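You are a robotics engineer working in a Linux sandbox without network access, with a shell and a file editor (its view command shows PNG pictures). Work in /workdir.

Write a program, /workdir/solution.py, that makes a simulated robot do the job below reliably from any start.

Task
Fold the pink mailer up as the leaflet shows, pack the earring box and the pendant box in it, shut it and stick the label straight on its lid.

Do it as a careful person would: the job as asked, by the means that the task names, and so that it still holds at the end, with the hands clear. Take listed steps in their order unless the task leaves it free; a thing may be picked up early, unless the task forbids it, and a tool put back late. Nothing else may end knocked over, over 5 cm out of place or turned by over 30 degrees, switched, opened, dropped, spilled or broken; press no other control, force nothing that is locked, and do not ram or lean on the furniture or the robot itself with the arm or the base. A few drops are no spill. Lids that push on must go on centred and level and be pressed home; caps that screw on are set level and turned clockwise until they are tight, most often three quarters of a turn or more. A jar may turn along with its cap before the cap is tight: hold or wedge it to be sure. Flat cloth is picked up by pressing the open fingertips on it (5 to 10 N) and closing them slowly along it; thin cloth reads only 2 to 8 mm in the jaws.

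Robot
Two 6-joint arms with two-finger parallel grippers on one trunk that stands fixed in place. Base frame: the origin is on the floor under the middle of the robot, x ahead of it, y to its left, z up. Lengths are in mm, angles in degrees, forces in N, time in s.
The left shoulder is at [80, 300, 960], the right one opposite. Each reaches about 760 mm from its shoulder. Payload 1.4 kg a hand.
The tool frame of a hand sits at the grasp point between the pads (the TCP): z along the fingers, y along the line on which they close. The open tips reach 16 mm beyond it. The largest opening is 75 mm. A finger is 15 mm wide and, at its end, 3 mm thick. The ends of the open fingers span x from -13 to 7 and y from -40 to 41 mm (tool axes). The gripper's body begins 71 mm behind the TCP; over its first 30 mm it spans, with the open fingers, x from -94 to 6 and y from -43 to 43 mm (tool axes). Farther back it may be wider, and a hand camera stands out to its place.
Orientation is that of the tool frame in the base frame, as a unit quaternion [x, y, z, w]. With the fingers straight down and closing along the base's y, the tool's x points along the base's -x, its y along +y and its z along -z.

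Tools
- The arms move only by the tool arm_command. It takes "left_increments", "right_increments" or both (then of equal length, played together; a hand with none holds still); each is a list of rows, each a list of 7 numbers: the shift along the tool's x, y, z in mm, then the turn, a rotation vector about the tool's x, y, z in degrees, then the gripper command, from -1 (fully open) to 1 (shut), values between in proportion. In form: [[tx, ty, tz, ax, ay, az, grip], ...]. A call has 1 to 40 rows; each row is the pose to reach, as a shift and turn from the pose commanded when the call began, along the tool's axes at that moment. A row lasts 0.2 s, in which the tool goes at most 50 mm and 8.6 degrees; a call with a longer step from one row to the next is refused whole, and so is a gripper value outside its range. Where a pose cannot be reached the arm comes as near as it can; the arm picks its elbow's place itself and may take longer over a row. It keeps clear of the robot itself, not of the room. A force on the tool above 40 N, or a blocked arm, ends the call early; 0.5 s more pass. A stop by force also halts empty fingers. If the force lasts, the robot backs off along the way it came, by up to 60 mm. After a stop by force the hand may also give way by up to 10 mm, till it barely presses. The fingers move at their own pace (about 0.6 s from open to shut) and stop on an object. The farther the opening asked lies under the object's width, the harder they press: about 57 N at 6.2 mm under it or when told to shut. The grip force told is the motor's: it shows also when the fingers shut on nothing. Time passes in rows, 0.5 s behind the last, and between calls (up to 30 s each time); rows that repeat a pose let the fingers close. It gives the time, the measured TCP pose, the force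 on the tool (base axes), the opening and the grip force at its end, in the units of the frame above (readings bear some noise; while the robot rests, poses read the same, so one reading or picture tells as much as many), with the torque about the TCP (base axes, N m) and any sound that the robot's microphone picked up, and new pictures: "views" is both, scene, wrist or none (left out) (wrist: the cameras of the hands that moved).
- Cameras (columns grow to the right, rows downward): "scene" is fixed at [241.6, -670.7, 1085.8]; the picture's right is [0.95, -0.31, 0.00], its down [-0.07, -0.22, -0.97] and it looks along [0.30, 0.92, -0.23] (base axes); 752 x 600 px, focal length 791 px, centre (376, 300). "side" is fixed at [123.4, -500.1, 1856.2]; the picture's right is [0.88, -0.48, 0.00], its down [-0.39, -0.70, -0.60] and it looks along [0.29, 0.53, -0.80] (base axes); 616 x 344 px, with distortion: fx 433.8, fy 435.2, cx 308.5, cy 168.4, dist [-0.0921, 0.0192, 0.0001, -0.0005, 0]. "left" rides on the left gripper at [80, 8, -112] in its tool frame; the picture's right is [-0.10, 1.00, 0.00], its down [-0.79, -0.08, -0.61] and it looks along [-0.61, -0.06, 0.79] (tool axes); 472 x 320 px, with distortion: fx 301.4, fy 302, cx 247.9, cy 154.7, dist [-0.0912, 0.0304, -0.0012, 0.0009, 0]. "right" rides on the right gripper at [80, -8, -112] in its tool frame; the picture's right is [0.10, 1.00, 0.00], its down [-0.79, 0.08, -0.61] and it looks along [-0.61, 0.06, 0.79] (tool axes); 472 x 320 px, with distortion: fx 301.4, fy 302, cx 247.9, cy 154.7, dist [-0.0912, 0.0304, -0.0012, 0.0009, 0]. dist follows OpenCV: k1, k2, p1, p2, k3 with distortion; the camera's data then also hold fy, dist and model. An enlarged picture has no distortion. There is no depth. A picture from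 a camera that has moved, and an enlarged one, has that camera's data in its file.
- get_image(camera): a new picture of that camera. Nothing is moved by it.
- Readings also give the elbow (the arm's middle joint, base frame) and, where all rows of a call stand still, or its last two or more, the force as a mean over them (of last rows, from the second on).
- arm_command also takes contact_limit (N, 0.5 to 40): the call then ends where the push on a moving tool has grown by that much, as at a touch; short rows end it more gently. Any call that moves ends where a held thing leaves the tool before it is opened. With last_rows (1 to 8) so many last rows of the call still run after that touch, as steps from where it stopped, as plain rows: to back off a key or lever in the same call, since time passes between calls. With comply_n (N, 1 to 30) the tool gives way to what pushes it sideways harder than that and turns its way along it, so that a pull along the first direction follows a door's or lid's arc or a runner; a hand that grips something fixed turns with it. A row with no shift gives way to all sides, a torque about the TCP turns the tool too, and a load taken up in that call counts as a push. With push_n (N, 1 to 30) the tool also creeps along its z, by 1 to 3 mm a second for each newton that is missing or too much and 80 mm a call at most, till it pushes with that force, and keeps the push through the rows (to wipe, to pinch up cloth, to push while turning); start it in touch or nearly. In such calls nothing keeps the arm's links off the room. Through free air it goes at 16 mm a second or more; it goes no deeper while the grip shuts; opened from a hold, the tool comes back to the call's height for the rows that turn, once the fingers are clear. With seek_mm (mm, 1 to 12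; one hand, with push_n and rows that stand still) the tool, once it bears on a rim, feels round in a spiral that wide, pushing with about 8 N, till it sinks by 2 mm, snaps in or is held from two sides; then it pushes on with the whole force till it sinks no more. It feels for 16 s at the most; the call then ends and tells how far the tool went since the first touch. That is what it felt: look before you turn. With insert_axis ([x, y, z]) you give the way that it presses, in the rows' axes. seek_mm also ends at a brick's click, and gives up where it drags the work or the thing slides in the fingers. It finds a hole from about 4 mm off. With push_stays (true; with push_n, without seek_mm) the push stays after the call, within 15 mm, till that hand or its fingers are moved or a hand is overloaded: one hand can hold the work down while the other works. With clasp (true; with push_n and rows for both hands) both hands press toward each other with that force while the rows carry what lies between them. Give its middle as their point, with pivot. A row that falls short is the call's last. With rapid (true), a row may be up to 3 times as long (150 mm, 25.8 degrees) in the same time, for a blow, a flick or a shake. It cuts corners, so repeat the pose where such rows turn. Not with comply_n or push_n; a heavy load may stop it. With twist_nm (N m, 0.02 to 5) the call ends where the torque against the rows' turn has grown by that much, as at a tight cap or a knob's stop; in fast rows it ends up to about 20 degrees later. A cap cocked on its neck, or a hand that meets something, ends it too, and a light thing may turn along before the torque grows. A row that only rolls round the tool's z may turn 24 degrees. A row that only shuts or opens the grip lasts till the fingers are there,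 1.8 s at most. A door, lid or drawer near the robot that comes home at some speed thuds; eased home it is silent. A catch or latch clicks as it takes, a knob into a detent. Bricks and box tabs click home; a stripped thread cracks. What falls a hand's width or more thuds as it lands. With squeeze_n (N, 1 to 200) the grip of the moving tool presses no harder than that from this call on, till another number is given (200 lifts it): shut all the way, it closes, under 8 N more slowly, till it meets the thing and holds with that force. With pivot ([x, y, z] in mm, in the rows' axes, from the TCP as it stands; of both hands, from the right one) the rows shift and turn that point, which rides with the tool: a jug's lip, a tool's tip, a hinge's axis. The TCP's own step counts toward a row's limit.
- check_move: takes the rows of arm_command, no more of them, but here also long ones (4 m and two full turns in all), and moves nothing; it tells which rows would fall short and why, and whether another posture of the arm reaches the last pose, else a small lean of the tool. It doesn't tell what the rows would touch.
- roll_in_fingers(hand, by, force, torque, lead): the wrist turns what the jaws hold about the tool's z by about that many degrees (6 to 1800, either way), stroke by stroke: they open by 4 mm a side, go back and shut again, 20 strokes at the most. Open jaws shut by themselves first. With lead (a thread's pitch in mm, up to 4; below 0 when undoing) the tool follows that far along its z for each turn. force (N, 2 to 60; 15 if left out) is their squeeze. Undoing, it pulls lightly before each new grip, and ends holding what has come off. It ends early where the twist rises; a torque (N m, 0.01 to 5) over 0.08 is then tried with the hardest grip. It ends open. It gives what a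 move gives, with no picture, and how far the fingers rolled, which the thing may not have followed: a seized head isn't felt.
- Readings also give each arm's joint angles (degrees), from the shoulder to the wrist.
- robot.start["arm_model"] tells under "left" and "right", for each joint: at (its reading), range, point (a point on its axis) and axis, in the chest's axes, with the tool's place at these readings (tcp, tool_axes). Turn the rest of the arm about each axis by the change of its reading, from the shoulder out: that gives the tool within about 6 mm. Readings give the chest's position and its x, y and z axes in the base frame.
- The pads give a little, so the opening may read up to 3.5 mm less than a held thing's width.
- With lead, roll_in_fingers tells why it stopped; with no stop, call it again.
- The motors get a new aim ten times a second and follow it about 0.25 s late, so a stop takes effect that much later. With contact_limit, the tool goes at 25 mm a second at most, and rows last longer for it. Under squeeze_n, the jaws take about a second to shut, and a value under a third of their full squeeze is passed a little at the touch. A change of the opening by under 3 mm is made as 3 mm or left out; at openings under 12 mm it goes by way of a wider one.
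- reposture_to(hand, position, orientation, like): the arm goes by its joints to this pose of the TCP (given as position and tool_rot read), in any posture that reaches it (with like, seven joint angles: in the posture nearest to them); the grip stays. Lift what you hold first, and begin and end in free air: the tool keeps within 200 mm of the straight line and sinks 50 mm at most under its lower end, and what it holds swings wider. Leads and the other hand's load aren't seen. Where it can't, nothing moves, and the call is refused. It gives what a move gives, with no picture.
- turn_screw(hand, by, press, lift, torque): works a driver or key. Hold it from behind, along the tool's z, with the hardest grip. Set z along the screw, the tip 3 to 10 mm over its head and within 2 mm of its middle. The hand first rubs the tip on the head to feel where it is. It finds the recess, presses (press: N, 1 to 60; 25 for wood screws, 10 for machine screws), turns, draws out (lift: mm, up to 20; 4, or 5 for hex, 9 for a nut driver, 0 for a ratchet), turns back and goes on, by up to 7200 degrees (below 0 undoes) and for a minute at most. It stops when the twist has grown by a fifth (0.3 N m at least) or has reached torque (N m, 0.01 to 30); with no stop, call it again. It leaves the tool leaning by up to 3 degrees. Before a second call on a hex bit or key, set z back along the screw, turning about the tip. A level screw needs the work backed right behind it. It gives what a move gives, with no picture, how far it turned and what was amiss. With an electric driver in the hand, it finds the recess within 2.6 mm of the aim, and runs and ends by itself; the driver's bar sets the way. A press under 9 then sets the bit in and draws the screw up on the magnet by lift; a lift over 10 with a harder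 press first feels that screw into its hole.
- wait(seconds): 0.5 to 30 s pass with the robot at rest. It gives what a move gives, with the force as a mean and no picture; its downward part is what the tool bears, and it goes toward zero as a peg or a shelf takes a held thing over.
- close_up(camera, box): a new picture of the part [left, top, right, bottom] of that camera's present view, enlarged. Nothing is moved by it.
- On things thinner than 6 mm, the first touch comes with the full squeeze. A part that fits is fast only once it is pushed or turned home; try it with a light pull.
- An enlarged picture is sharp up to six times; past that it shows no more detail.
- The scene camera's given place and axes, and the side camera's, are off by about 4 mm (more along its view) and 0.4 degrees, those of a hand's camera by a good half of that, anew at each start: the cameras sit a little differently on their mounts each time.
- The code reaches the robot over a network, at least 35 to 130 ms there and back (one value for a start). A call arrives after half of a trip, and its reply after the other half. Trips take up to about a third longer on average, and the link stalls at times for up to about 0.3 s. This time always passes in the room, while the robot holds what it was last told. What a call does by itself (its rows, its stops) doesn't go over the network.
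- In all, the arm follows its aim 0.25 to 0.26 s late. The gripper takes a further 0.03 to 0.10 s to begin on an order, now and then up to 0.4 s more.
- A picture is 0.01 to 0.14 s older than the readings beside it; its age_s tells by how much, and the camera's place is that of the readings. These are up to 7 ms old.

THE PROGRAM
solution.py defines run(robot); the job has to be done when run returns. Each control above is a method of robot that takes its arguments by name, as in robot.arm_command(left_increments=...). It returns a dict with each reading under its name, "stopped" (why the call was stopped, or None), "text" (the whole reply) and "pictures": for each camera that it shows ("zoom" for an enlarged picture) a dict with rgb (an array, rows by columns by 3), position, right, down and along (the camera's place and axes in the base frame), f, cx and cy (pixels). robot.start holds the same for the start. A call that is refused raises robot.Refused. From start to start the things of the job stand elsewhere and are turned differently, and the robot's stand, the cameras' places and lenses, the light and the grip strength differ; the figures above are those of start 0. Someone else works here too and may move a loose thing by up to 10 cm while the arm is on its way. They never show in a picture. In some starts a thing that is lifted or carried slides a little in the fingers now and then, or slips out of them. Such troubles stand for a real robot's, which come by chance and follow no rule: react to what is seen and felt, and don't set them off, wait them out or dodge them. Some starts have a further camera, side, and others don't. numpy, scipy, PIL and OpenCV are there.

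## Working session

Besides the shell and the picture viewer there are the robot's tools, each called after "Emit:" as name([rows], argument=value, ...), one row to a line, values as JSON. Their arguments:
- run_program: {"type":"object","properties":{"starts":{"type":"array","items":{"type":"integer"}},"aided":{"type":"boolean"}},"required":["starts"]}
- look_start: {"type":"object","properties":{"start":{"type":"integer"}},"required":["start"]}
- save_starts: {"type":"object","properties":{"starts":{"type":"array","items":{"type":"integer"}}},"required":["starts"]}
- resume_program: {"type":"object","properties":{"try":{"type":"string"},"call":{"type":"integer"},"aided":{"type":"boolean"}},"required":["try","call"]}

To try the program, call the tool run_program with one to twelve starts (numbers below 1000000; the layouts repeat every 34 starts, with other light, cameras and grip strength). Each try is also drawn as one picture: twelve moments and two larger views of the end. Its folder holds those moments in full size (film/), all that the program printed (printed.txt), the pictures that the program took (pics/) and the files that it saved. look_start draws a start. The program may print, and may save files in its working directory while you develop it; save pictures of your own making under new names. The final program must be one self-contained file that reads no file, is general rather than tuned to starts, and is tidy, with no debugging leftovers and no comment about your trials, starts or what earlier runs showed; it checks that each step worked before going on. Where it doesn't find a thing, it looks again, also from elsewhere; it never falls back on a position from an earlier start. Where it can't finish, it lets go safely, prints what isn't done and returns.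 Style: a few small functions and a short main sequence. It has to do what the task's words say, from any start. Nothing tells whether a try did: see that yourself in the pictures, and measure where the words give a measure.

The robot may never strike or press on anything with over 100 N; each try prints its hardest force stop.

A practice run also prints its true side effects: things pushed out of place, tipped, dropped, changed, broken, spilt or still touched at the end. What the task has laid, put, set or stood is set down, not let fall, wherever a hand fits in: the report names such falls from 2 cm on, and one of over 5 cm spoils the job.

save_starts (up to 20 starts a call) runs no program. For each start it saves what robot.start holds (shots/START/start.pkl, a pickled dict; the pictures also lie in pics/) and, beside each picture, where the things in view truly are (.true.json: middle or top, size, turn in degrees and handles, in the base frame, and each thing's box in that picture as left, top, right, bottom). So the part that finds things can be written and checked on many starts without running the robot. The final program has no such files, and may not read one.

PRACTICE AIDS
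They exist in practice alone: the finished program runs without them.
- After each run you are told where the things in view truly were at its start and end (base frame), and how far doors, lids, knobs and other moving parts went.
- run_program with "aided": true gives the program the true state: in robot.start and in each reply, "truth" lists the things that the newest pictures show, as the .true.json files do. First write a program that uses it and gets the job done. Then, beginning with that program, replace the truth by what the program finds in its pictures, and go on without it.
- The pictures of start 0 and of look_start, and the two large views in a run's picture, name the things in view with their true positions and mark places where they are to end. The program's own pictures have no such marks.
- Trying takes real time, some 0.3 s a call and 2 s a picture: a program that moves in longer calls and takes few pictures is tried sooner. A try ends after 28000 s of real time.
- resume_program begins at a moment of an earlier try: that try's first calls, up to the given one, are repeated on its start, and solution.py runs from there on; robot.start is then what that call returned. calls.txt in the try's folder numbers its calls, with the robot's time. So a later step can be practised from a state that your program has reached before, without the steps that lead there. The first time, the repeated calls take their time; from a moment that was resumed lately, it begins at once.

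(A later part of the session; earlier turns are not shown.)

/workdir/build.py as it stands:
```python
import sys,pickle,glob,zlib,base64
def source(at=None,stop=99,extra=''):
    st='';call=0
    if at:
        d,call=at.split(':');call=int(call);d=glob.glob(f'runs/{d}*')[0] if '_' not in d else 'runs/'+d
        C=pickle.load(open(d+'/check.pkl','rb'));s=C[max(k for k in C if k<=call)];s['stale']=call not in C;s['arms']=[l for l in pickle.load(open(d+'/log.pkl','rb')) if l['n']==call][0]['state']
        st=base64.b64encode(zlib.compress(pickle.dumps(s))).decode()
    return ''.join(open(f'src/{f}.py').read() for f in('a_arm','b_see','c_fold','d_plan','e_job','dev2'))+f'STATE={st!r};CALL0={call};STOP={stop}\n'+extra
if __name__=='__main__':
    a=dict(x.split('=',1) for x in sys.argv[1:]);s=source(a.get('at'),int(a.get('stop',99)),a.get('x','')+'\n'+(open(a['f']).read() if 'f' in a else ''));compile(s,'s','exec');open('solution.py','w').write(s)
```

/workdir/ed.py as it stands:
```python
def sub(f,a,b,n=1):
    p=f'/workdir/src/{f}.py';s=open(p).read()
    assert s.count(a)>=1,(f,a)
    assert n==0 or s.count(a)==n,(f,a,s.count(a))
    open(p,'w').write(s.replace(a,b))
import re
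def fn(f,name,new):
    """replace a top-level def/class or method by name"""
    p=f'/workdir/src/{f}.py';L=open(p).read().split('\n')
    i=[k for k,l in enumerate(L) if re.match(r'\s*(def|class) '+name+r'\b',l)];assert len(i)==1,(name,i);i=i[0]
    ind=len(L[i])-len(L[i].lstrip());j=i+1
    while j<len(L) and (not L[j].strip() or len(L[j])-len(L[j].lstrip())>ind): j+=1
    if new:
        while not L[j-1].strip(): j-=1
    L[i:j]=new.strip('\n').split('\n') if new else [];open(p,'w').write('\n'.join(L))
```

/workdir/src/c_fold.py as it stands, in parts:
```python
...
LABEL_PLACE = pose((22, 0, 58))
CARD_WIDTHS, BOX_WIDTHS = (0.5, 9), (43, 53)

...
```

```bash
cd /workdir && python - <<'EOF'
from ed import *
sub('c_fold',"= (0.5, 9), (43","= (0.3, 9), (43")
EOF
python build.py x="TRIES=4"
```

```text
(no output)
```

Emit:
run_program(starts=[35,37,38,39,42,45,58,44,62,47,40,56], aided=true)

```text
start 35: the program ran to its end; ended at 981 s after 370 calls; force stops 0; side effects: none; picture: runs/100_start35/film.png
truly, at the start (base frame, mm): pink mailer middle [444.0, -70.0, 741.0], turned -95.0 degrees; earring box middle [663.0, 160.0, 749.0], turned -19.0 degrees; pink mailer inside top [448.0, -70.0, 742.0], turned -95.0 degrees; pendant box middle [626.0, 81.0, 749.0], turned -97.0 degrees; label middle [622.0, -351.0, 802.0], turned -125.0 degrees; pink mailer right inner wall middle [429.0, -241.0, 741.0], turned to -0.0 degrees (shut 90.0, open 0.0); pink mailer right wall top middle [431.0, -210.0, 741.0], turned to -0.0 degrees (shut 90.0, open 0.0); pink mailer right front ear middle [357.0, -163.0, 741.0], turned to -0.0 degrees (shut 90.0, open 0.0); pink mailer right outer wall middle [434.0, -179.0, 741.0], turned to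 -0.0 degrees (shut 90.0, open 0.0); pink mailer left front ear middle [376.0, 38.0, 741.0], turned to -0.0 degrees (shut 90.0, open 0.0); pink mailer left inner wall middle [460.0, 101.0, 741.0], turned to -0.0 degrees (shut 90.0, open 0.0); pink mailer left wall top middle [457.0, 71.0, 741.0], turned to -0.0 degrees (shut 90.0, open 0.0); pink mailer right back ear middle [513.0, -177.0, 741.0], turned to 0.0 degrees (shut 90.0, open 0.0); pink mailer left outer wall middle [455.0, 40.0, 741.0], turned to -0.0 degrees (shut 90.0, open 0.0); pink mailer front wall middle [365.0, -62.0, 741.0], turned to 0.0 degrees (shut 90.0, open 0.0); daisy clay bead middle [485.0, 270.0, 748.0], turned -90.0 degrees
truly, at the end (base frame, mm): pink mailer middle [433.0, -7.0, 741.0], turned -79.0 degrees; earring box middle [430.0, 28.0, 751.0], turned 10.0 degrees; pink mailer inside top [437.0, -6.0, 742.0], turned -79.0 degrees; pendant box middle [441.0, -33.0, 751.0], turned -79.0 degrees; label middle [440.0, -29.0, 798.0], turned -79.0 degrees; pink mailer left wall top middle [418.0, 70.0, 799.0], turned to 89.7 degrees (shut 90.0, open 0.0); daisy clay bead middle [485.0, 270.0, 748.0], turned -90.0 degrees; pink mailer right wall top middle [448.0, -84.0, 799.0], turned to 88.8 degrees (shut 90.0, open 0.0); pink mailer right front ear middle [420.0, -90.0, 769.0], turned to 89.4 degrees (shut 90.0, open 0.0); pink mailer left outer wall middle [418.0, 73.0, 770.0], turned to 89.5 degrees (shut 90.0, open 0.0); pink mailer left front ear middle [389.0, 65.0, 769.0], turned to 89.4 degrees (shut 90.0, open 0.0); pink mailer left inner wall middle [419.0, 68.0, 771.0], turned to 89.6 degrees (shut 90.0, open 0.0); pink mailer left lid wing middle [419.0, 64.0, 775.0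], turned to 90.8 degrees (shut 90.0, open 0.0); brass spacer bead middle [485.0, 330.0, 744.0], turned -90.0 degrees; pink mailer left back ear middle [446.0, 76.0, 768.0], turned to 89.5 degrees (shut 90.0, open 0.0); pink mailer right outer wall middle [449.0, -86.0, 770.0], turned to 89.5 degrees (shut 90.0, open 0.0)
truly, parts that move: pink mailer right inner wall turns from 90 (shut) to 0 (open) degrees: -0 at the start, -0 to 105.2 on the way, 90.5 at the end; pink mailer right wall top turns from 90 (shut) to 0 (open) degrees: -0 at the start, -0 to 100.8 on the way, 88.8 at the end; pink mailer right front ear turns from 90 (shut) to 0 (open) degrees: -0 at the start, -77.1 to 172.1 on the way, 89.4 at the end; pink mailer right outer wall turns from 90 (shut) to 0 (open) degrees: -0 at the start, -0 to 89.7 on the way, 89.5 at the end; pink mailer left front ear turns from 90 (shut) to 0 (open) degrees: -0 at the start, -77.1 to 172.1 on the way, 89.4 at the end; pink mailer left inner wall turns from 90 (shut) to 0 (open) degrees: -0 at the start, -0 to 104.6 on the way, 89.6 at the end; pink mailer left wall top turns from 90 (shut) to 0 (open) degrees: -0 at the start, -0 to 103.5 on the way, 89.7 at the end; pink mailer right back ear turns from 90 (shut) to 0 (open) degrees: 0 at the start, 0 to 172 on the way, 89.5 at the end
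370 DONE

start 37: the program ran to its end; ended at 966 s after 376 calls; force stops 0; side effects: none; picture: runs/100_start37/film.png
truly, at the start (base frame, mm): pink mailer middle [428.0, -49.0, 741.0], turned 23.0 degrees; earring box middle [516.0, 227.0, 749.0], turned 13.0 degrees; pink mailer inside top [427.0, -45.0, 742.0], turned 23.0 degrees; pendant box middle [652.0, 167.0, 749.0], turned -1.0 degrees; label middle [373.0, -309.0, 802.0], turned -104.0 degrees; pink mailer left wall top middle [298.0, -103.0, 741.0], turned to -0.0 degrees (shut 90.0, open 0.0); pink mailer left outer wall middle [327.0, -91.0, 741.0], turned to -0.0 degrees (shut 90.0, open 0.0); pink mailer left inner wall middle [270.0, -115.0, 741.0], turned to -0.0 degrees (shut 90.0, open 0.0); pink mailer left front ear middle [366.0, -160.0, 741.0], turned to -0.0 degrees (shut 90.0, open 0.0); pink mailer left back ear middle [305.0, -15.0, 741.0], turned to 0.0 degrees (shut 90.0, open 0.0); pink mailer front wall middle [459.0, -122.0, 741.0], turned to 0.0 degrees (shut 90.0, open 0.0); pen finial middle [425.0, 450.0, 747.0], turned -90.0 degrees; label stand middle [375.0, -309.0, 771.0], turned -104.0 degrees; pink mailer back wall middle [398.0, 25.0, 741.0], turned to -0.0 degrees (shut 90.0, open 0.0); brass spacer bead middle [425.0, 540.0, 744.0], turned -90.0 degrees; pink mailer left lid wing middle [280.0, 62.0, 741.0], turned to 0.0 degrees (shut 90.0, open 0.0)
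truly, at the end (base frame, mm): pink mailer middle [405.0, 48.0, 741.0], turned -97.0 degrees; earring box middle [409.0, 86.0, 751.0], turned 84.0 degrees; pink mailer inside top [409.0, 48.0, 742.0], turned -97.0 degrees; pendant box middle [403.0, 19.0, 751.0], turned 85.0 degrees; label middle [405.0, 26.0, 798.0], turned -97.0 degrees; label stand middle [375.0, -309.0, 771.0], turned -104.0 degrees; daisy clay bead middle [435.0, 320.0, 748.0], turned -90.0 degrees; pink mailer right wall top middle [395.0, -30.0, 799.0], turned to 89.0 degrees (shut 90.0, open 0.0); pink mailer left wall top middle [414.0, 127.0, 799.0], turned to 88.4 degrees (shut 90.0, open 0.0); brass spacer bead middle [435.0, 380.0, 744.0], turned -90.0 degrees; pink mailer left front ear middle [385.0, 130.0, 769.0], turned to 89.4 degrees (shut 90.0, open 0.0); pink mailer right front ear middle [367.0, -26.0, 769.0], turned to 89.4 degrees (shut 90.0, open 0.0); pink mailer right outer wall middle [395.0, -32.0, 770.0], turned to 89.5 degrees (shut 90.0, open 0.0); pink mailer right inner wall middle [396.0, -27.0, 771.0], turned to 90.3 degrees (shut 90.0, open 0.0); pink mailer right lid wing middle [396.0, -23.0, 775.0], turned to 90.9 degrees (shut 90.0, open 0.0); pink mailer left outer wall middle [414.0, 129.0, 770.0], turned to 89.5 degrees (shut 90.0, open 0.0)
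truly, parts that move: pink mailer left wall top turns from 90 (shut) to 0 (open) degrees: -0 at the start, -0 to 100.8 on the way, 88.4 at the end; pink mailer left outer wall turns from 90 (shut) to 0 (open) degrees: -0 at the start, -0.2 to 90.4 on the way, 89.5 at the end; pink mailer left inner wall turns from 90 (shut) to 0 (open) degrees: -0 at the start, -0 to 103.1 on the way, 90.9 at the end; pink mailer left front ear turns from 90 (shut) to 0 (open) degrees: -0 at the start, -79.8 to 172.1 on the way, 89.4 at the end; pink mailer left back ear turns from 90 (shut) to 0 (open) degrees: 0 at the start, 0 to 172 on the way, 89.5 at the end; pink mailer front wall turns from 90 (shut) to 0 (open) degrees: 0 at the start, 0 to 164.4 on the way, 89.4 at the end; pink mailer back wall turns from 90 (shut) to 0 (open) degrees: -0 at the start, -1.2 to 91.7 on the way, 90.9 at the end; pink mailer left lid wing turns from 90 (shut) to 0 (open) degrees: 0 at the start, -0.4 to 172.1 on the way, 89 at the end
376 DONE

start 38: the program crashed; ended at 280 s after 121 calls; force stops 0; side effects: none; picture: runs/100_start38/film.png
truly, at the start (base frame, mm): pink mailer middle [448.0, 54.0, 741.0], turned -114.0 degrees; earring box middle [450.0, 297.0, 749.0], turned -178.0 degrees; pink mailer inside top [452.0, 52.0, 742.0], turned -114.0 degrees; pendant box middle [632.0, 194.0, 749.0], turned -37.0 degrees; label middle [626.0, -235.0, 802.0], turned -111.0 degrees; pink mailer left front ear middle [419.0, 178.0, 741.0], turned to -0.0 degrees (shut 90.0, open 0.0); pink mailer front wall middle [376.0, 87.0, 741.0], turned to 0.0 degrees (shut 90.0, open 0.0); pink mailer right inner wall middle [377.0, -103.0, 741.0], turned to -0.0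 degrees (shut 90.0, open 0.0); pink mailer right wall top middle [390.0, -75.0, 741.0], turned to -0.0 degrees (shut 90.0, open 0.0); pink mailer right front ear middle [335.0, -5.0, 741.0], turned to -0.0 degrees (shut 90.0, open 0.0); pink mailer right outer wall middle [403.0, -46.0, 741.0], turned to -0.0 degrees (shut 90.0, open 0.0); pink mailer left outer wall middle [494.0, 154.0, 741.0], turned to -0.0 degrees (shut 90.0, open 0.0); pink mailer left wall top middle [507.0, 183.0, 741.0], turned to -0.0 degrees (shut 90.0, open 0.0); pink mailer left inner wall middle [519.0, 210.0, 741.0], turned to -0.0 degrees (shut 90.0, open 0.0); pink mailer right back ear middle [478.0, -70.0, 741.0], turned to 0.0 degrees (shut 90.0, open 0.0); daisy clay bead middle [485.0, 370.0, 748.0], turned -90.0 degrees
truly, at the end (base frame, mm): pink mailer middle [455.0, 49.0, 741.0], turned -113.0 degrees; earring box middle [392.0, 338.0, 749.0], turned 149.0 degrees; pink mailer inside top [459.0, 48.0, 742.0], turned -113.0 degrees; pendant box middle [638.0, 300.0, 749.0], turned -51.0 degrees; label middle [626.0, -235.0, 802.0], turned -111.0 degrees; pink mailer front wall middle [410.0, 68.0, 770.0], turned to 94.6 degrees (shut 90.0, open 0.0); pink mailer right front ear middle [360.0, -14.0, 769.0], turned to -41.4 degrees (shut 90.0, open 0.0); pink mailer left front ear middle [433.0, 161.0, 769.0], turned to -41.4 degrees (shut 90.0, open 0.0); pink mailer right outer wall middle [413.0, -53.0, 741.0], turned to 0.2 degrees (shut 90.0, open 0.0); pink mailer right wall top middle [401.0, -81.0, 741.0], turned to -0.0 degrees (shut 90.0, open 0.0); pink mailer left outer wall middle [497.0, 151.0, 741.0], turned to -0.0 degrees (shut 90.0, open 0.0); daisy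 clay bead middle [485.0, 370.0, 748.0], turned -90.0 degrees; pink mailer right inner wall middle [389.0, -110.0, 741.0], turned to -0.0 degrees (shut 90.0, open 0.0); pink mailer back wall middle [529.0, 18.0, 741.0], turned to -0.0 degrees (shut 90.0, open 0.0); pink mailer right back ear middle [489.0, -74.0, 741.0], turned to 0.0 degrees (shut 90.0, open 0.0); pink mailer left back ear middle [558.0, 92.0, 763.0], turned to 89.9 degrees (shut 90.0, open 0.0)
truly, parts that move: pink mailer left front ear turns from 90 (shut) to 0 (open) degrees: -0 at the start, -76.9 to 4.6 on the way, -41.4 at the end; pink mailer front wall turns from 90 (shut) to 0 (open) degrees: 0 at the start, 0 to 163.4 on the way, 94.6 at the end; pink mailer right inner wall turns from 90 (shut) to 0 (open) degrees: -0 at the start, -0 to -0 on the way, -0 at the end; pink mailer right wall top turns from 90 (shut) to 0 (open) degrees: -0 at the start, -0 to -0 on the way, -0 at the end; pink mailer right front ear turns from 90 (shut) to 0 (open) degrees: -0 at the start, -76.9 to -0 on the way, -41.4 at the end; pink mailer right outer wall turns from 90 (shut) to 0 (open) degrees: -0 at the start, -0.1 to 0.2 on the way, 0.2 at the end; pink mailer left outer wall turns from 90 (shut) to 0 (open) degrees: -0 at the start, -0 to 7.1 on the way, -0 at the end; pink mailer left wall top turns from 90 (shut) to 0 (open) degrees: -0 at the start, -0 to 1 on the way, 1 at the end
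117 now 251.5  
Traceback (most recent call last):
  File "solution.py", line 1541, in run
    CHECK[robot.n]=dict(state(job),step=k);WHY.clear();job.insist(steps[k].name,job.do,steps[k:])
                                                       ~~~~~~~~~~^^^^^^^^^^^^^^^^^^^^^^^^^^^^^^^^
  File "solution.py", line 1426, in insist
    return action(*arguments)
  File "solution.py", line 1326, in do
    self.look()
    ~~~~~~~~~^^
  File "solution.py", line 1227, in look
    self.body.park(arm, self.mailer.frame)
    ~~~~~~~~~~~~~~^^^^^^^^^^^^^^^^^^^^^^^^
  File "solution.py", line 302, in park
    self.hop(arm, way(own(frame, arm), (240, -80, 150), pointing(122, 38)))
    ~~~~~~~~^^^^^^^^^^^^^^^^^^^^^^^^^^^^^^^^^^^^^^^^^^^^^^^^^^^^^^^^^^^^^^^
  File "solution.py", line 297, in hop
    self.go(arm, replace(arm.at, push=np.zeros(3)), arm.at.above(height), end.above(height), end)
    ~~~~~~~^^^^^^^^^^^^^^^^^^^^^^^^^^^^^^^^^^^^^^^^^^^^^^^^^^^^^^^^^^^^^^^^^^^^^^^^^^^^^^^^^^^^^^
  File "solution.py", line 289, in go
    self.send({arm: list(arm.follow(ways))}, **options)
    ~~~~~~~~~^^^^^^^^^^^^^^^^^^^^^^^^^^^^^^^^^^^^^^^^^^
  File "solution.py", line 269, in send
    if stop := self.hear(self.robot.arm_command(**call, **options)):
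                         ~~~~~~~~~~~~~~~~~~~~~~^^^^^^^^^^^^^^^^^^^
  File "solution.py", line 1490, in f
    r=getattr(s.r,name)(**kw);s.n+=1;s.note(name,kw,r);return r
Refused: row 1 steps farther than a row can; nothing moved

start 39: the program ran to its end; ended at 938 s after 365 calls; force stops 0; side effects: none; picture: runs/100_start39/film.png
truly, at the start (base frame, mm): pink mailer middle [402.0, 154.0, 741.0], turned -75.0 degrees; earring box middle [607.0, 253.0, 751.0], turned -101.0 degrees; pink mailer inside top [406.0, 155.0, 742.0], turned -75.0 degrees; pendant box middle [456.0, 399.0, 749.0], turned -119.0 degrees; label middle [558.0, -187.0, 802.0], turned -103.0 degrees; pink mailer left wall top middle [365.0, 291.0, 741.0], turned to 0.0 degrees (shut 90.0, open 0.0); pink mailer left inner wall middle [357.0, 321.0, 741.0], turned to 0.0 degrees (shut 90.0, open 0.0); pink mailer left outer wall middle [373.0, 261.0, 741.0], turned to -0.0 degrees (shut 90.0, open 0.0); pink mailer left front ear middle [300.0, 231.0, 741.0], turned to -0.0 degrees (shut 90.0, open 0.0); pink mailer right front ear middle [352.0, 37.0, 741.0], turned to -0.0 degrees (shut 90.0, open 0.0); pink mailer left back ear middle [451.0, 272.0, 741.0], turned to 0.0 degrees (shut 90.0, open 0.0); pink mailer front wall middle [325.0, 134.0, 741.0], turned to -0.0 degrees (shut 90.0, open 0.0); pink mailer right wall top middle [438.0, 18.0, 741.0], turned to -0.0 degrees (shut 90.0, open 0.0); pink mailer right outer wall middle [430.0, 48.0, 741.0], turned to -0.0 degrees (shut 90.0, open 0.0); pink mailer right inner wall middle [446.0, -12.0, 741.0], turned to -0.0 degrees (shut 90.0, open 0.0); pink mailer back wall middle [479.0, 175.0, 741.0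], turned to -0.0 degrees (shut 90.0, open 0.0)
truly, at the end (base frame, mm): pink mailer middle [420.0, 9.0, 741.0], turned -81.0 degrees; earring box middle [417.0, 47.0, 751.0], turned -82.0 degrees; pendant box middle [425.0, -21.0, 751.0], turned -83.0 degrees; label middle [427.0, -15.0, 798.0], turned -81.0 degrees; black clay slug middle [435.0, -320.0, 747.0], turned -90.0 degrees; pink mailer left wall top middle [408.0, 86.0, 799.0], turned to 87.6 degrees (shut 90.0, open 0.0); pink mailer right wall top middle [431.0, -69.0, 799.0], turned to 88.3 degrees (shut 90.0, open 0.0); pink mailer right front ear middle [403.0, -74.0, 769.0], turned to 89.4 degrees (shut 90.0, open 0.0); pink mailer left front ear middle [379.0, 82.0, 769.0], turned to 89.5 degrees (shut 90.0, open 0.0); pink mailer left outer wall middle [408.0, 89.0, 770.0], turned to 89.5 degrees (shut 90.0, open 0.0); pink mailer left inner wall middle [408.0, 84.0, 771.0], turned to 91.6 degrees (shut 90.0, open 0.0); pink mailer left lid wing middle [409.0, 80.0, 775.0], turned to 90.7 degrees (shut 90.0, open 0.0); pink mailer right outer wall middle [432.0, -72.0, 770.0], turned to 89.5 degrees (shut 90.0, open 0.0); pink mailer right lid wing middle [430.0, -64.0, 775.0], turned to 89.0 degrees (shut 90.0, open 0.0); pink mailer right inner wall middle [431.0, -67.0, 771.0], turned to 90.9 degrees (shut 90.0, open 0.0); pink mailer left back ear middle [436.0, 90.0, 768.0], turned to 89.5 degrees (shut 90.0, open 0.0)
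truly, parts that move: pink mailer left wall top turns from 90 (shut) to 0 (open) degrees: 0 at the start, 0 to 100.3 on the way, 87.6 at the end; pink mailer left inner wall turns from 90 (shut) to 0 (open) degrees: 0 at the start, 0 to 102.1 on the way, 91.6 at the end; pink mailer left outer wall turns from 90 (shut) to 0 (open) degrees: -0 at the start, -0 to 90.4 on the way, 89.5 at the end; pink mailer left front ear turns from 90 (shut) to 0 (open) degrees: -0 at the start, -75.7 to 172.1 on the way, 89.5 at the end; pink mailer right front ear turns from 90 (shut) to 0 (open) degrees: -0 at the start, -75.7 to 172.1 on the way, 89.4 at the end; pink mailer left back ear turns from 90 (shut) to 0 (open) degrees: 0 at the start, 0 to 172 on the way, 89.5 at the end; pink mailer front wall turns from 90 (shut) to 0 (open) degrees: -0 at the start, -0 to 162.9 on the way, 89.3 at the end; pink mailer right wall top turns from 90 (shut) to 0 (open) degrees: -0 at the start, -0 to 100.8 on the way, 88.3 at the end
365 DONE

start 42: the program ran to its end; ended at 999 s after 387 calls; force stops 0; side effects: none; picture: runs/100_start42/film.png
truly, at the start (base frame, mm): pink mailer middle [508.0, 132.0, 741.0], turned -155.0 degrees; earring box middle [479.0, 405.0, 749.0], turned 82.0 degrees; pink mailer inside top [509.0, 129.0, 742.0], turned -155.0 degrees; pendant box middle [368.0, 385.0, 749.0], turned -69.0 degrees; label middle [323.0, -62.0, 802.0], turned -106.0 degrees; label stand middle [325.0, -62.0, 771.0], turned -106.0 degrees; daisy clay bead middle [385.0, 470.0, 748.0], turned -90.0 degrees; pink mailer front wall middle [473.0, 204.0, 741.0], turned to 0.0 degrees (shut 90.0, open 0.0); pink mailer right front ear middle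 [383.0, 160.0, 741.0], turned to -0.0 degrees (shut 90.0, open 0.0); white clay bead middle [455.0, 470.0, 745.0], turned -90.0 degrees; pink mailer right inner wall middle [353.0, 58.0, 741.0], turned to -0.0 degrees (shut 90.0, open 0.0); pink mailer right wall top middle [380.0, 71.0, 741.0], turned to -0.0 degrees (shut 90.0, open 0.0); pink mailer left front ear middle [565.0, 246.0, 741.0], turned to -0.0 degrees (shut 90.0, open 0.0); brass spacer bead middle [385.0, 530.0, 744.0], turned -90.0 degrees; teal clay bead middle [525.0, 470.0, 745.0], turned -90.0 degrees; pink clay bead middle [455.0, 530.0, 746.0], turned -90.0 degrees
truly, at the end (base frame, mm): pink mailer middle [448.0, 52.0, 741.0], turned -71.0 degrees; earring box middle [433.0, 87.0, 751.0], turned 17.0 degrees; pink mailer inside top [452.0, 54.0, 742.0], turned -71.0 degrees; label middle [457.0, 32.0, 799.0], turned -71.0 degrees; label stand middle [325.0, -62.0, 771.0], turned -106.0 degrees; pink mailer left wall top middle [423.0, 127.0, 799.0], turned to 89.1 degrees (shut 90.0, open 0.0); pink mailer left outer wall middle [422.0, 129.0, 770.0], turned to 89.5 degrees (shut 90.0, open 0.0); purple clay slug middle [455.0, -325.0, 747.0], turned -90.0 degrees; pink mailer right front ear middle [446.0, -31.0, 769.0], turned to 89.4 degrees (shut 90.0, open 0.0); pink mailer left inner wall middle [424.0, 124.0, 771.0], turned to 90.2 degrees (shut 90.0, open 0.0); pink mailer left lid wing middle [425.0, 120.0, 776.0], turned to 91.5 degrees (shut 90.0, open 0.0); pink mailer left front ear middle [396.0, 118.0, 769.0], turned to 89.4 degrees (shut 90.0, open 0.0); pink mailer left back ear middle [450.0, 136.0, 768.0], turned to 89.5 degrees (shut 90.0, open 0.0); pink mailer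 right wall top middle [474.0, -22.0, 799.0], turned to 88.8 degrees (shut 90.0, open 0.0); daisy clay bead middle [385.0, 470.0, 748.0], turned -90.0 degrees; pink mailer right outer wall middle [474.0, -24.0, 770.0], turned to 89.5 degrees (shut 90.0, open 0.0)
truly, parts that move: pink mailer front wall turns from 90 (shut) to 0 (open) degrees: 0 at the start, 0 to 165.8 on the way, 89.4 at the end; pink mailer right front ear turns from 90 (shut) to 0 (open) degrees: -0 at the start, -79 to 172.1 on the way, 89.4 at the end; pink mailer right inner wall turns from 90 (shut) to 0 (open) degrees: -0 at the start, -0 to 105.8 on the way, 90.5 at the end; pink mailer right wall top turns from 90 (shut) to 0 (open) degrees: -0 at the start, -0 to 100.6 on the way, 88.8 at the end; pink mailer left front ear turns from 90 (shut) to 0 (open) degrees: -0 at the start, -79 to 172.1 on the way, 89.4 at the end; pink mailer right outer wall turns from 90 (shut) to 0 (open) degrees: -0 at the start, -0 to 89.7 on the way, 89.5 at the end; pink mailer right back ear turns from 90 (shut) to 0 (open) degrees: 0 at the start, 0 to 172 on the way, 89.5 at the end; pink mailer right lid wing turns from 90 (shut) to 0 (open) degrees: 0 at the start, 0 to 172 on the way, 89 at the end
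387 DONE

start 45: the program ran to its end; ended at 582 s after 243 calls; force stops 0; side effects: none; picture: runs/100_start45/film.png
truly, at the start (base frame, mm): pink mailer middle [320.0, 170.0, 741.0], turned -108.0 degrees; earring box middle [328.0, 339.0, 751.0], turned 101.0 degrees; pink mailer inside top [324.0, 169.0, 742.0], turned -108.0 degrees; pendant box middle [524.0, 206.0, 751.0], turned 105.0 degrees; label middle [464.0, -223.0, 802.0], turned -109.0 degrees; pink mailer right inner wall middle [268.0, 6.0, 741.0], turned to -0.0 degrees (shut 90.0, open 0.0); pink mailer right wall top middle [277.0, 36.0, 741.0], turned to -0.0 degrees (shut 90.0, open 0.0); pink mailer right outer wall middle [287.0, 65.0, 741.0], turned to -0.0 degrees (shut 90.0, open 0.0); pink mailer right back ear middle [364.0, 51.0, 741.0], turned to 0.0 degrees (shut 90.0, open 0.0); pink mailer right front ear middle [215.0, 98.0, 741.0], turned to -0.0 degrees (shut 90.0, open 0.0); pink mailer right lid wing middle [444.0, 32.0, 741.0], turned to 0.0 degrees (shut 90.0, open 0.0); pink mailer left front ear middle [276.0, 290.0, 741.0], turned to -0.0 degrees (shut 90.0, open 0.0); pink mailer left outer wall middle [353.0, 275.0, 741.0], turned to -0.0 degrees (shut 90.0, open 0.0); pink mailer back wall middle [396.0, 146.0, 741.0], turned to -0.0 degrees (shut 90.0, open 0.0); pink mailer left wall top middle [363.0, 305.0, 741.0], turned to -0.0 degrees (shut 90.0, open 0.0); pink mailer front wall middle [244.0, 194.0, 741.0], turned to 0.0 degrees (shut 90.0, open 0.0)
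truly, at the end (base frame, mm): pink mailer middle [342.0, 31.0, 741.0], turned -89.0 degrees; earring box middle [263.0, 457.0, 749.0], turned 60.0 degrees; pink mailer inside top [346.0, 32.0, 742.0], turned -89.0 degrees; pendant box middle [525.0, 343.0, 749.0], turned 110.0 degrees; label middle [464.0, -223.0, 802.0], turned -109.0 degrees; pink mailer left lid wing middle [393.0, 127.0, 850.0], turned to 1.2 degrees (shut 90.0, open 0.0); pink mailer right inner wall middle [346.0, -140.0, 741.0], turned to -0.0 degrees (shut 90.0, open 0.0); pink mailer right lid wing middle [398.0, -61.0, 850.0], turned to 0.5 degrees (shut 90.0, open 0.0); pink mailer right wall top middle [345.0, -110.0, 741.0], turned to 0.0 degrees (shut 90.0, open 0.0); pink mailer left wall top middle [340.0, 110.0, 799.0], turned to 89.1 degrees (shut 90.0, open 0.0); pink mailer left outer wall middle [340.0, 112.0, 770.0], turned to 89.5 degrees (shut 90.0, open 0.0); pink mailer right front ear middle [315.0, -47.0, 768.0], turned to 90.8 degrees (shut 90.0, open 0.0); pink mailer right outer wall middle [344.0, -79.0, 741.0], turned to 0.3 degrees (shut 90.0, open 0.0); pink mailer left front ear middle [312.0, 109.0, 768.0], turned to 89.5 degrees (shut 90.0, open 0.0); pink mailer left inner wall middle [340.0, 107.0, 771.0], turned to 90.2 degrees (shut 90.0, open 0.0); label stand middle [466.0, -224.0, 771.0], turned -109.0 degrees
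truly, parts that move: pink mailer right inner wall turns from 90 (shut) to 0 (open) degrees: -0 at the start, -0 to -0 on the way, -0 at the end; pink mailer right wall top turns from 90 (shut) to 0 (open) degrees: -0 at the start, -0 to -0 on the way, 0 at the end; pink mailer right outer wall turns from 90 (shut) to 0 (open) degrees: -0 at the start, -1.9 to 8.2 on the way, 0.3 at the end; pink mailer right back ear turns from 90 (shut) to 0 (open) degrees: 0 at the start, 0 to 172 on the way, 90 at the end; pink mailer right front ear turns from 90 (shut) to 0 (open) degrees: -0 at the start, -78 to 172.1 on the way, 90.8 at the end; pink mailer right lid wing turns from 90 (shut) to 0 (open) degrees: 0 at the start, 0 to 0.6 on the way, 0.5 at the end; pink mailer left front ear turns from 90 (shut) to 0 (open) degrees: -0 at the start, -78 to 172.1 on the way, 89.5 at the end; pink mailer left outer wall turns from 90 (shut) to 0 (open) degrees: -0 at the start, -0.2 to 90.4 on the way, 89.5 at the end
243 GAVE UP roll the other side wall

start 58: the program ran to its end; ended at 1049 s after 414 calls; force stops 0; side effects: none; picture: runs/100_start58/film.png
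truly, at the start (base frame, mm): pink mailer middle [486.0, -43.0, 741.0], turned 42.0 degrees; earring box middle [556.0, 199.0, 749.0], turned 174.0 degrees; pink mailer inside top [483.0, -40.0, 742.0], turned 42.0 degrees; pendant box middle [409.0, 251.0, 749.0], turned -147.0 degrees; label middle [465.0, -301.0, 802.0], turned -50.0 degrees; pink mailer tuck flap middle [330.0, 132.0, 741.0], turned to -0.0 degrees (shut 90.0, open 0.0); pink mailer right lid wing middle [449.0, 139.0, 741.0], turned to 0.0 degrees (shut 90.0, open 0.0); pink mailer lid middle [380.0, 76.0, 741.0], turned to -0.0 degrees (shut 90.0, open 0.0); daisy clay bead middle [335.0, 320.0, 748.0], turned -90.0 degrees; white clay bead middle [405.0, 320.0, 745.0], turned -90.0 degrees; pink mailer left back ear middle [359.0, -51.0, 741.0], turned to 0.0 degrees (shut 90.0, open 0.0); pink mailer left inner wall middle [358.0, -157.0, 741.0], turned to -0.0 degrees (shut 90.0, open 0.0); pink mailer left wall top middle [381.0, -137.0, 741.0], turned to -0.0 degrees (shut 90.0, open 0.0); pink mailer left outer wall middle [404.0, -116.0, 741.0], turned to -0.0 degrees (shut 90.0, open 0.0); pink mailer left lid wing middle [309.0, 14.0, 741.0], turned to 0.0 degrees (shut 90.0, open 0.0); teal clay bead middle [475.0, 320.0, 745.0], turned -90.0 degrees
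truly, at the end (base frame, mm): pink mailer middle [423.0, 20.0, 741.0], turned -77.0 degrees; earring box middle [418.0, 58.0, 751.0], turned 102.0 degrees; pink mailer inside top [427.0, 21.0, 742.0], turned -77.0 degrees; pendant box middle [429.0, -6.0, 751.0], turned -76.0 degrees; label middle [430.0, -3.0, 798.0], turned -77.0 degrees; white clay bead middle [405.0, 320.0, 745.0], turned -90.0 degrees; pink mailer left wall top middle [405.0, 97.0, 799.0], turned to 88.5 degrees (shut 90.0, open 0.0); pink clay bead middle [405.0, 380.0, 746.0], turned -90.0 degrees; label stand middle [466.0, -299.0, 771.0], turned -50.0 degrees; teal clay bead middle [475.0, 320.0, 745.0], turned -90.0 degrees; pink mailer left outer wall middle [404.0, 99.0, 770.0], turned to 89.5 degrees (shut 90.0, open 0.0); pink mailer left front ear middle [376.0, 90.0, 769.0], turned to 89.4 degrees (shut 90.0, open 0.0); pink mailer right wall top middle [441.0, -57.0, 799.0], turned to 89.8 degrees (shut 90.0, open 0.0); pink mailer left inner wall middle [405.0, 94.0, 771.0], turned to 90.8 degrees (shut 90.0, open 0.0); pink mailer left lid wing middle [406.0, 90.0, 775.0], turned to 90.5 degrees (shut 90.0, open 0.0); pink mailer right front ear middle [412.0, -63.0, 769.0], turned to 89.4 degrees (shut 90.0, open 0.0)
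truly, parts that move: pink mailer tuck flap turns from 90 (shut) to 0 (open) degrees: -0 at the start, -0.1 to 128.2 on the way, 88.1 at the end; pink mailer right lid wing turns from 90 (shut) to 0 (open) degrees: 0 at the start, 0 to 172 on the way, 89 at the end; pink mailer lid turns from 90 (shut) to 0 (open) degrees: -0 at the start, -38 to 91.5 on the way, 91.5 at the end; pink mailer left back ear turns from 90 (shut) to 0 (open) degrees: 0 at the start, -2.2 to 172 on the way, 89.5 at the end; pink mailer left inner wall turns from 90 (shut) to 0 (open) degrees: -0 at the start, -0 to 104.9 on the way, 90.8 at the end; pink mailer left wall top turns from 90 (shut) to 0 (open) degrees: -0 at the start, -0 to 102.7 on the way, 88.5 at the end; pink mailer left outer wall turns from 90 (shut) to 0 (open) degrees: -0 at the start, -0.9 to 90.4 on the way, 89.5 at the end; pink mailer left lid wing turns from 90 (shut) to 0 (open) degrees: 0 at the start, 0 to 172.1 on the way, 90.5 at the end
414 DONE

start 44: the program ran to its end; ended at 961 s after 373 calls; force stops 0; side effects: none; picture: runs/100_start44/film.png
truly, at the start (base frame, mm): pink mailer middle [488.0, -50.0, 741.0], turned 144.0 degrees; earring box middle [450.0, 231.0, 749.0], turned 81.0 degrees; pink mailer inside top [485.0, -54.0, 742.0], turned 144.0 degrees; pendant box middle [584.0, 174.0, 749.0], turned -149.0 degrees; label middle [454.0, -340.0, 802.0], turned -111.0 degrees; brass spacer bead middle [425.0, 540.0, 744.0], turned -90.0 degrees; pen finial middle [425.0, 450.0, 747.0], turned -90.0 degrees; brass spacer bead middle [435.0, 380.0, 744.0], turned -90.0 degrees; marble pen holder middle [535.0, 480.0, 761.0], turned -90.0 degrees; pink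 mailer right lid wing middle [318.0, -125.0, 741.0], turned to 0.0 degrees (shut 90.0, open 0.0); ink refill middle [535.0, 620.0, 777.0], turned -90.0 degrees; daisy clay bead middle [435.0, 320.0, 748.0], turned -90.0 degrees; pink clay bead middle [505.0, 380.0, 746.0], turned -90.0 degrees; pink mailer tuck flap middle [350.0, -240.0, 741.0], turned to -0.0 degrees (shut 90.0, open 0.0); pink mailer lid middle [394.0, -179.0, 741.0], turned to -0.0 degrees (shut 90.0, open 0.0); pen parts block middle [535.0, 620.0, 757.0], turned -90.0 degrees
truly, at the end (base frame, mm): pink mailer middle [415.0, 9.0, 741.0], turned -83.0 degrees; earring box middle [413.0, 46.0, 751.0], turned 6.0 degrees; pink mailer inside top [419.0, 10.0, 742.0], turned -83.0 degrees; pendant box middle [419.0, -20.0, 751.0], turned -87.0 degrees; label middle [421.0, -14.0, 798.0], turned -83.0 degrees; daisy clay bead middle [435.0, 320.0, 748.0], turned -90.0 degrees; pink mailer left wall top middle [405.0, 88.0, 799.0], turned to 87.9 degrees (shut 90.0, open 0.0); pink mailer right wall top middle [424.0, -69.0, 799.0], turned to 89.0 degrees (shut 90.0, open 0.0); pink mailer right front ear middle [396.0, -72.0, 769.0], turned to 89.4 degrees (shut 90.0, open 0.0); pink mailer left front ear middle [376.0, 84.0, 769.0], turned to 89.4 degrees (shut 90.0, open 0.0); label stand middle [456.0, -340.0, 771.0], turned -111.0 degrees; pink mailer left outer wall middle [405.0, 90.0, 770.0], turned to 89.5 degrees (shut 90.0, open 0.0); pink mailer left inner wall middle [405.0, 85.0, 771.0], turned to 91.3 degrees (shut 90.0, open 0.0); pink mailer left lid wing middle [406.0, 81.0, 775.0], turned to 91.6 degrees (shut 90.0, open 0.0); pink mailer right outer wall middle [425.0, -71.0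, 770.0], turned to 89.5 degrees (shut 90.0, open 0.0); brass spacer bead middle [435.0, 380.0, 744.0], turned -90.0 degrees
truly, parts that move: pink mailer right lid wing turns from 90 (shut) to 0 (open) degrees: 0 at the start, 0 to 172 on the way, 89 at the end; pink mailer tuck flap turns from 90 (shut) to 0 (open) degrees: -0 at the start, -0.2 to 125.5 on the way, 88.1 at the end; pink mailer lid turns from 90 (shut) to 0 (open) degrees: -0 at the start, -35.9 to 91.4 on the way, 91.4 at the end; pink mailer left lid wing turns from 90 (shut) to 0 (open) degrees: 0 at the start, 0 to 172.1 on the way, 91.6 at the end; pink mailer back wall turns from 90 (shut) to 0 (open) degrees: -0 at the start, -0.9 to 91.8 on the way, 90.9 at the end; pink mailer right front ear turns from 90 (shut) to 0 (open) degrees: -0 at the start, -77 to 172.1 on the way, 89.4 at the end; pink mailer right back ear turns from 90 (shut) to 0 (open) degrees: 0 at the start, 0 to 172 on the way, 89.5 at the end; pink mailer right inner wall turns from 90 (shut) to 0 (open) degrees: -0 at the start, -0 to 104.9 on the way, 90.3 at the end
373 DONE

start 62: the program ran to its end; ended at 971 s after 366 calls; force stops 0; side effects: none; picture: runs/100_start62/film.png
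truly, at the start (base frame, mm): pink mailer middle [392.0, -101.0, 741.0], turned -83.0 degrees; earring box middle [623.0, 63.0, 749.0], turned 89.0 degrees; pink mailer inside top [396.0, -101.0, 742.0], turned -83.0 degrees; pendant box middle [550.0, 187.0, 749.0], turned 33.0 degrees; label middle [464.0, -368.0, 802.0], turned -80.0 degrees; pink mailer front wall middle [313.0, -111.0, 741.0], turned to 0.0 degrees (shut 90.0, open 0.0); pink mailer right front ear middle [326.0, -210.0, 741.0], turned to -0.0 degrees (shut 90.0, open 0.0); pen finial middle [375.0, 400.0, 747.0], turned -90.0 degrees; brass spacer bead middle [375.0, 490.0, 744.0], turned -90.0 degrees; pink mailer right outer wall middle [405.0, -210.0, 741.0], turned to -0.0 degrees (shut 90.0, open 0.0); pink mailer left front ear middle [303.0, -10.0, 741.0], turned to -0.0 degrees (shut 90.0, open 0.0); brass spacer bead middle [385.0, 330.0, 744.0], turned -90.0 degrees; pink mailer right wall top middle [409.0, -241.0, 741.0], turned to -0.0 degrees (shut 90.0, open 0.0); pink mailer right inner wall middle [413.0, -272.0, 741.0], turned to -0.0 degrees (shut 90.0, open 0.0); pink mailer left outer wall middle [379.0, 8.0, 741.0], turned to -0.0 degrees (shut 90.0, open 0.0); marble pen holder middle [485.0, 430.0, 761.0], turned -90.0 degrees
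truly, at the end (base frame, mm): pink mailer middle [427.0, -9.0, 741.0], turned -77.0 degrees; earring box middle [423.0, 28.0, 751.0], turned 102.0 degrees; pink mailer inside top [431.0, -8.0, 742.0], turned -77.0 degrees; pendant box middle [430.0, -36.0, 751.0], turned 101.0 degrees; label middle [433.0, -30.0, 798.0], turned -77.0 degrees; daisy clay bead middle [385.0, 270.0, 748.0], turned -90.0 degrees; brass spacer bead middle [385.0, 330.0, 744.0], turned -90.0 degrees; white clay bead middle [455.0, 270.0, 745.0], turned -90.0 degrees; pink mailer left wall top middle [409.0, 68.0, 799.0], turned to 88.5 degrees (shut 90.0, open 0.0); pink clay bead middle [455.0, 330.0, 746.0], turned -90.0 degrees; pink mailer right wall top middle [444.0, -86.0, 799.0], turned to 89.1 degrees (shut 90.0, open 0.0); pink mailer right front ear middle [416.0, -92.0, 769.0], turned to 89.4 degrees (shut 90.0, open 0.0); label stand middle [467.0, -367.0, 771.0], turned -81.0 degrees; pink mailer left outer wall middle [409.0, 70.0, 770.0], turned to 89.5 degrees (shut 90.0, open 0.0); pink mailer left front ear middle [381.0, 61.0, 769.0], turned to 89.4 degrees (shut 90.0, open 0.0); pink mailer left inner wall middle [410.0, 65.0, 771.0], turned to 90.7 degrees (shut 90.0, open 0.0)
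truly, parts that move: pink mailer front wall turns from 90 (shut) to 0 (open) degrees: 0 at the start, 0 to 164.5 on the way, 89.3 at the end; pink mailer right front ear turns from 90 (shut) to 0 (open) degrees: -0 at the start, -80 to 172.1 on the way, 89.4 at the end; pink mailer right outer wall turns from 90 (shut) to 0 (open) degrees: -0 at the start, -0 to 89.7 on the way, 89.5 at the end; pink mailer left front ear turns from 90 (shut) to 0 (open) degrees: -0 at the start, -80 to 172.1 on the way, 89.4 at the end; pink mailer right wall top turns from 90 (shut) to 0 (open) degrees: -0 at the start, -0 to 100.2 on the way, 89.1 at the end; pink mailer right inner wall turns from 90 (shut) to 0 (open) degrees: -0 at the start, -0 to 102.3 on the way, 90.1 at the end; pink mailer left outer wall turns from 90 (shut) to 0 (open) degrees: -0 at the start, -0.6 to 90.4 on the way, 89.5 at the end; pink mailer left inner wall turns from 90 (shut) to 0 (open) degrees: -0 at the start, -0 to 103.9 on the way, 90.7 at the end
366 DONE

start 47: the program ran to its end; ended at 1013 s after 464 calls; force stops 2, the hardest at 52 N; side effects: order label is still touched; picture: runs/100_start47/film.png
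truly, at the start (base frame, mm): pink mailer middle [394.0, -25.0, 741.0], turned -111.0 degrees; earring box middle [460.0, 312.0, 749.0], turned 126.0 degrees; pink mailer inside top [397.0, -27.0, 742.0], turned -111.0 degrees; pendant box middle [605.0, 249.0, 749.0], turned -171.0 degrees; label middle [367.0, -281.0, 802.0], turned -91.0 degrees; pink mailer right front ear middle [284.0, -91.0, 741.0], turned to -0.0 degrees (shut 90.0, open 0.0); pink mailer right outer wall middle [354.0, -128.0, 741.0], turned to -0.0 degrees (shut 90.0, open 0.0); pink mailer right wall top middle [343.0, -157.0, 741.0], turned to -0.0 degrees (shut 90.0, open 0.0); pink mailer front wall middle [319.0, 3.0, 741.0], turned to 0.0 degrees (shut 90.0, open 0.0); pink mailer right inner wall middle [332.0, -186.0, 741.0], turned to -0.0 degrees (shut 90.0, open 0.0); daisy clay bead middle [385.0, 370.0, 748.0], turned -90.0 degrees; pink mailer right back ear middle [431.0, -147.0, 741.0], turned to 0.0 degrees (shut 90.0, open 0.0); white clay bead middle [455.0, 370.0, 745.0], turned -90.0 degrees; pink mailer left inner wall middle [456.0, 135.0, 741.0], turned to -0.0 degrees (shut 90.0, open 0.0); pink mailer back wall middle [468.0, -54.0, 741.0], turned to -0.0 degrees (shut 90.0, open 0.0); pink mailer left wall top middle [445.0, 107.0, 741.0], turned to -0.0 degrees (shut 90.0, open 0.0)
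truly, at the end (base frame, mm): pink mailer middle [380.0, 78.0, 741.0], turned -97.0 degrees; earring box middle [379.0, 116.0, 751.0], turned 174.0 degrees; pink mailer inside top [384.0, 77.0, 742.0], turned -97.0 degrees; pendant box middle [373.0, 49.0, 751.0], turned -101.0 degrees; label middle [533.0, -151.0, 925.0], turned -170.0 degrees; pink mailer left wall top middle [390.0, 156.0, 799.0], turned to 88.1 degrees (shut 90.0, open 0.0); pink mailer lid middle [380.0, 78.0, 797.0], turned to 91.2 degrees (shut 90.0, open 0.0); pink mailer front wall middle [329.0, 84.0, 770.0], turned to 89.2 degrees (shut 90.0, open 0.0); pink mailer tuck flap middle [331.0, 84.0, 769.0], turned to 88.4 degrees (shut 90.0, open 0.0); pink mailer left front ear middle [361.0, 160.0, 769.0], turned to 89.4 degrees (shut 90.0, open 0.0); pink mailer left lid wing middle [389.0, 150.0, 775.0], turned to 89.0 degrees (shut 90.0, open 0.0); pink mailer left inner wall middle [389.0, 153.0, 771.0], turned to 91.2 degrees (shut 90.0, open 0.0); pink mailer left outer wall middle [390.0, 158.0, 770.0], turned to 89.5 degrees (shut 90.0, open 0.0); pink mailer left back ear middle [418.0, 152.0, 768.0], turned to 89.5 degrees (shut 90.0, open 0.0); pink mailer right wall top middle [370.0, 0.0, 799.0], turned to 89.3 degrees (shut 90.0, open 0.0); pink mailer right front ear middle [341.0, 4.0, 769.0], turned to 89.4 degrees (shut 90.0, open 0.0)
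truly, parts that move: pink mailer right front ear turns from 90 (shut) to 0 (open) degrees: -0 at the start, -76.8 to 172.1 on the way, 89.4 at the end; pink mailer right outer wall turns from 90 (shut) to 0 (open) degrees: -0 at the start, -0.8 to 89.9 on the way, 89.5 at the end; pink mailer right wall top turns from 90 (shut) to 0 (open) degrees: -0 at the start, -0 to 101.8 on the way, 89.3 at the end; pink mailer front wall turns from 90 (shut) to 0 (open) degrees: 0 at the start, 0 to 163.3 on the way, 89.2 at the end; pink mailer right inner wall turns from 90 (shut) to 0 (open) degrees: -0 at the start, -0 to 106 on the way, 90 at the end; pink mailer right back ear turns from 90 (shut) to 0 (open) degrees: 0 at the start, -0.4 to 172 on the way, 89.5 at the end; pink mailer left inner wall turns from 90 (shut) to 0 (open) degrees: -0 at the start, -0 to 105.2 on the way, 91.2 at the end; pink mailer back wall turns from 90 (shut) to 0 (open) degrees: -0 at the start, -1 to 91.8 on the way, 91.2 at the end
464 GAVE UP stick the label on

start 40: the program ran to its end; ended at 578 s after 246 calls; force stops 0; side effects: none; picture: runs/100_start40/film.png
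truly, at the start (base frame, mm): pink mailer middle [308.0, -19.0, 741.0], turned -110.0 degrees; earring box middle [438.0, 205.0, 749.0], turned -85.0 degrees; pink mailer inside top [311.0, -20.0, 742.0], turned -110.0 degrees; pendant box middle [540.0, 191.0, 749.0], turned 14.0 degrees; label middle [444.0, -318.0, 802.0], turned -65.0 degrees; pink mailer right outer wall middle [269.0, -122.0, 741.0], turned to -0.0 degrees (shut 90.0, open 0.0); pink mailer right back ear middle [346.0, -140.0, 741.0], turned to 0.0 degrees (shut 90.0, open 0.0); pink mailer left inner wall middle [368.0, 142.0, 741.0], turned to -0.0 degrees (shut 90.0, open 0.0); pink mailer right wall top middle [258.0, -151.0, 741.0], turned to -0.0 degrees (shut 90.0, open 0.0); pink mailer left wall top middle [357.0, 114.0, 741.0], turned to -0.0 degrees (shut 90.0, open 0.0); pink mailer right inner wall middle [247.0, -180.0, 741.0], turned to -0.0 degrees (shut 90.0, open 0.0); pink mailer back wall middle [383.0, -47.0, 741.0], turned to -0.0 degrees (shut 90.0, open 0.0); pink mailer left outer wall middle [346.0, 84.0, 741.0], turned to -0.0 degrees (shut 90.0, open 0.0); pink mailer right front ear middle [199.0, -86.0, 741.0], turned to -0.0 degrees (shut 90.0, open 0.0); pink mailer left front ear middle [269.0, 103.0, 741.0], turned to -0.0 degrees (shut 90.0, open 0.0); pink mailer right lid wing middle [425.0, -163.0, 741.0], turned to 0.0 degrees (shut 90.0, open 0.0)
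truly, at the end (base frame, mm): pink mailer middle [354.0, 43.0, 741.0], turned -85.0 degrees; earring box middle [520.0, 297.0, 749.0], turned -161.0 degrees; pink mailer inside top [358.0, 43.0, 742.0], turned -85.0 degrees; pendant box middle [265.0, 319.0, 749.0], turned 32.0 degrees; label middle [444.0, -318.0, 802.0], turned -65.0 degrees; daisy clay bead middle [335.0, 320.0, 748.0], turned -90.0 degrees; pink mailer left lid wing middle [401.0, 142.0, 850.0], turned to 1.2 degrees (shut 90.0, open 0.0); pink mailer right inner wall middle [370.0, -128.0, 741.0], turned to 0.0 degrees (shut 90.0, open 0.0); brass spacer bead middle [335.0, 380.0, 744.0], turned -90.0 degrees; white clay bead middle [405.0, 320.0, 745.0], turned -90.0 degrees; pink mailer left wall top middle [347.0, 121.0, 799.0], turned to 88.6 degrees (shut 90.0, open 0.0); pink mailer right lid wing middle [418.0, -46.0, 850.0], turned to 0.3 degrees (shut 90.0, open 0.0); pink mailer right wall top middle [367.0, -98.0, 741.0], turned to 0.1 degrees (shut 90.0, open 0.0); pink clay bead middle [405.0, 380.0, 746.0], turned -90.0 degrees; pink mailer left outer wall middle [347.0, 124.0, 770.0], turned to 89.5 degrees (shut 90.0, open 0.0); pink mailer left front ear middle [319.0, 119.0, 768.0], turned to 89.5 degrees (shut 90.0, open 0.0)
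truly, parts that move: pink mailer right outer wall turns from 90 (shut) to 0 (open) degrees: -0 at the start, -0.1 to 8.3 on the way, 0.2 at the end; pink mailer right back ear turns from 90 (shut) to 0 (open) degrees: 0 at the start, 0 to 172 on the way, 90.8 at the end; pink mailer left inner wall turns from 90 (shut) to 0 (open) degrees: -0 at the start, -0 to 105.5 on the way, 90.7 at the end; pink mailer right wall top turns from 90 (shut) to 0 (open) degrees: -0 at the start, -0 to 0.1 on the way, 0.1 at the end; pink mailer left wall top turns from 90 (shut) to 0 (open) degrees: -0 at the start, -0 to 101.7 on the way, 88.6 at the end; pink mailer right inner wall turns from 90 (shut) to 0 (open) degrees: -0 at the start, -0 to 0.1 on the way, 0 at the end; pink mailer back wall turns from 90 (shut) to 0 (open) degrees: -0 at the start, -1.1 to 91.9 on the way, 87.6 at the end; pink mailer left outer wall turns from 90 (shut) to 0 (open) degrees: -0 at the start, -0.5 to 90 on the way, 89.5 at the end
246 GAVE UP roll the other side wall

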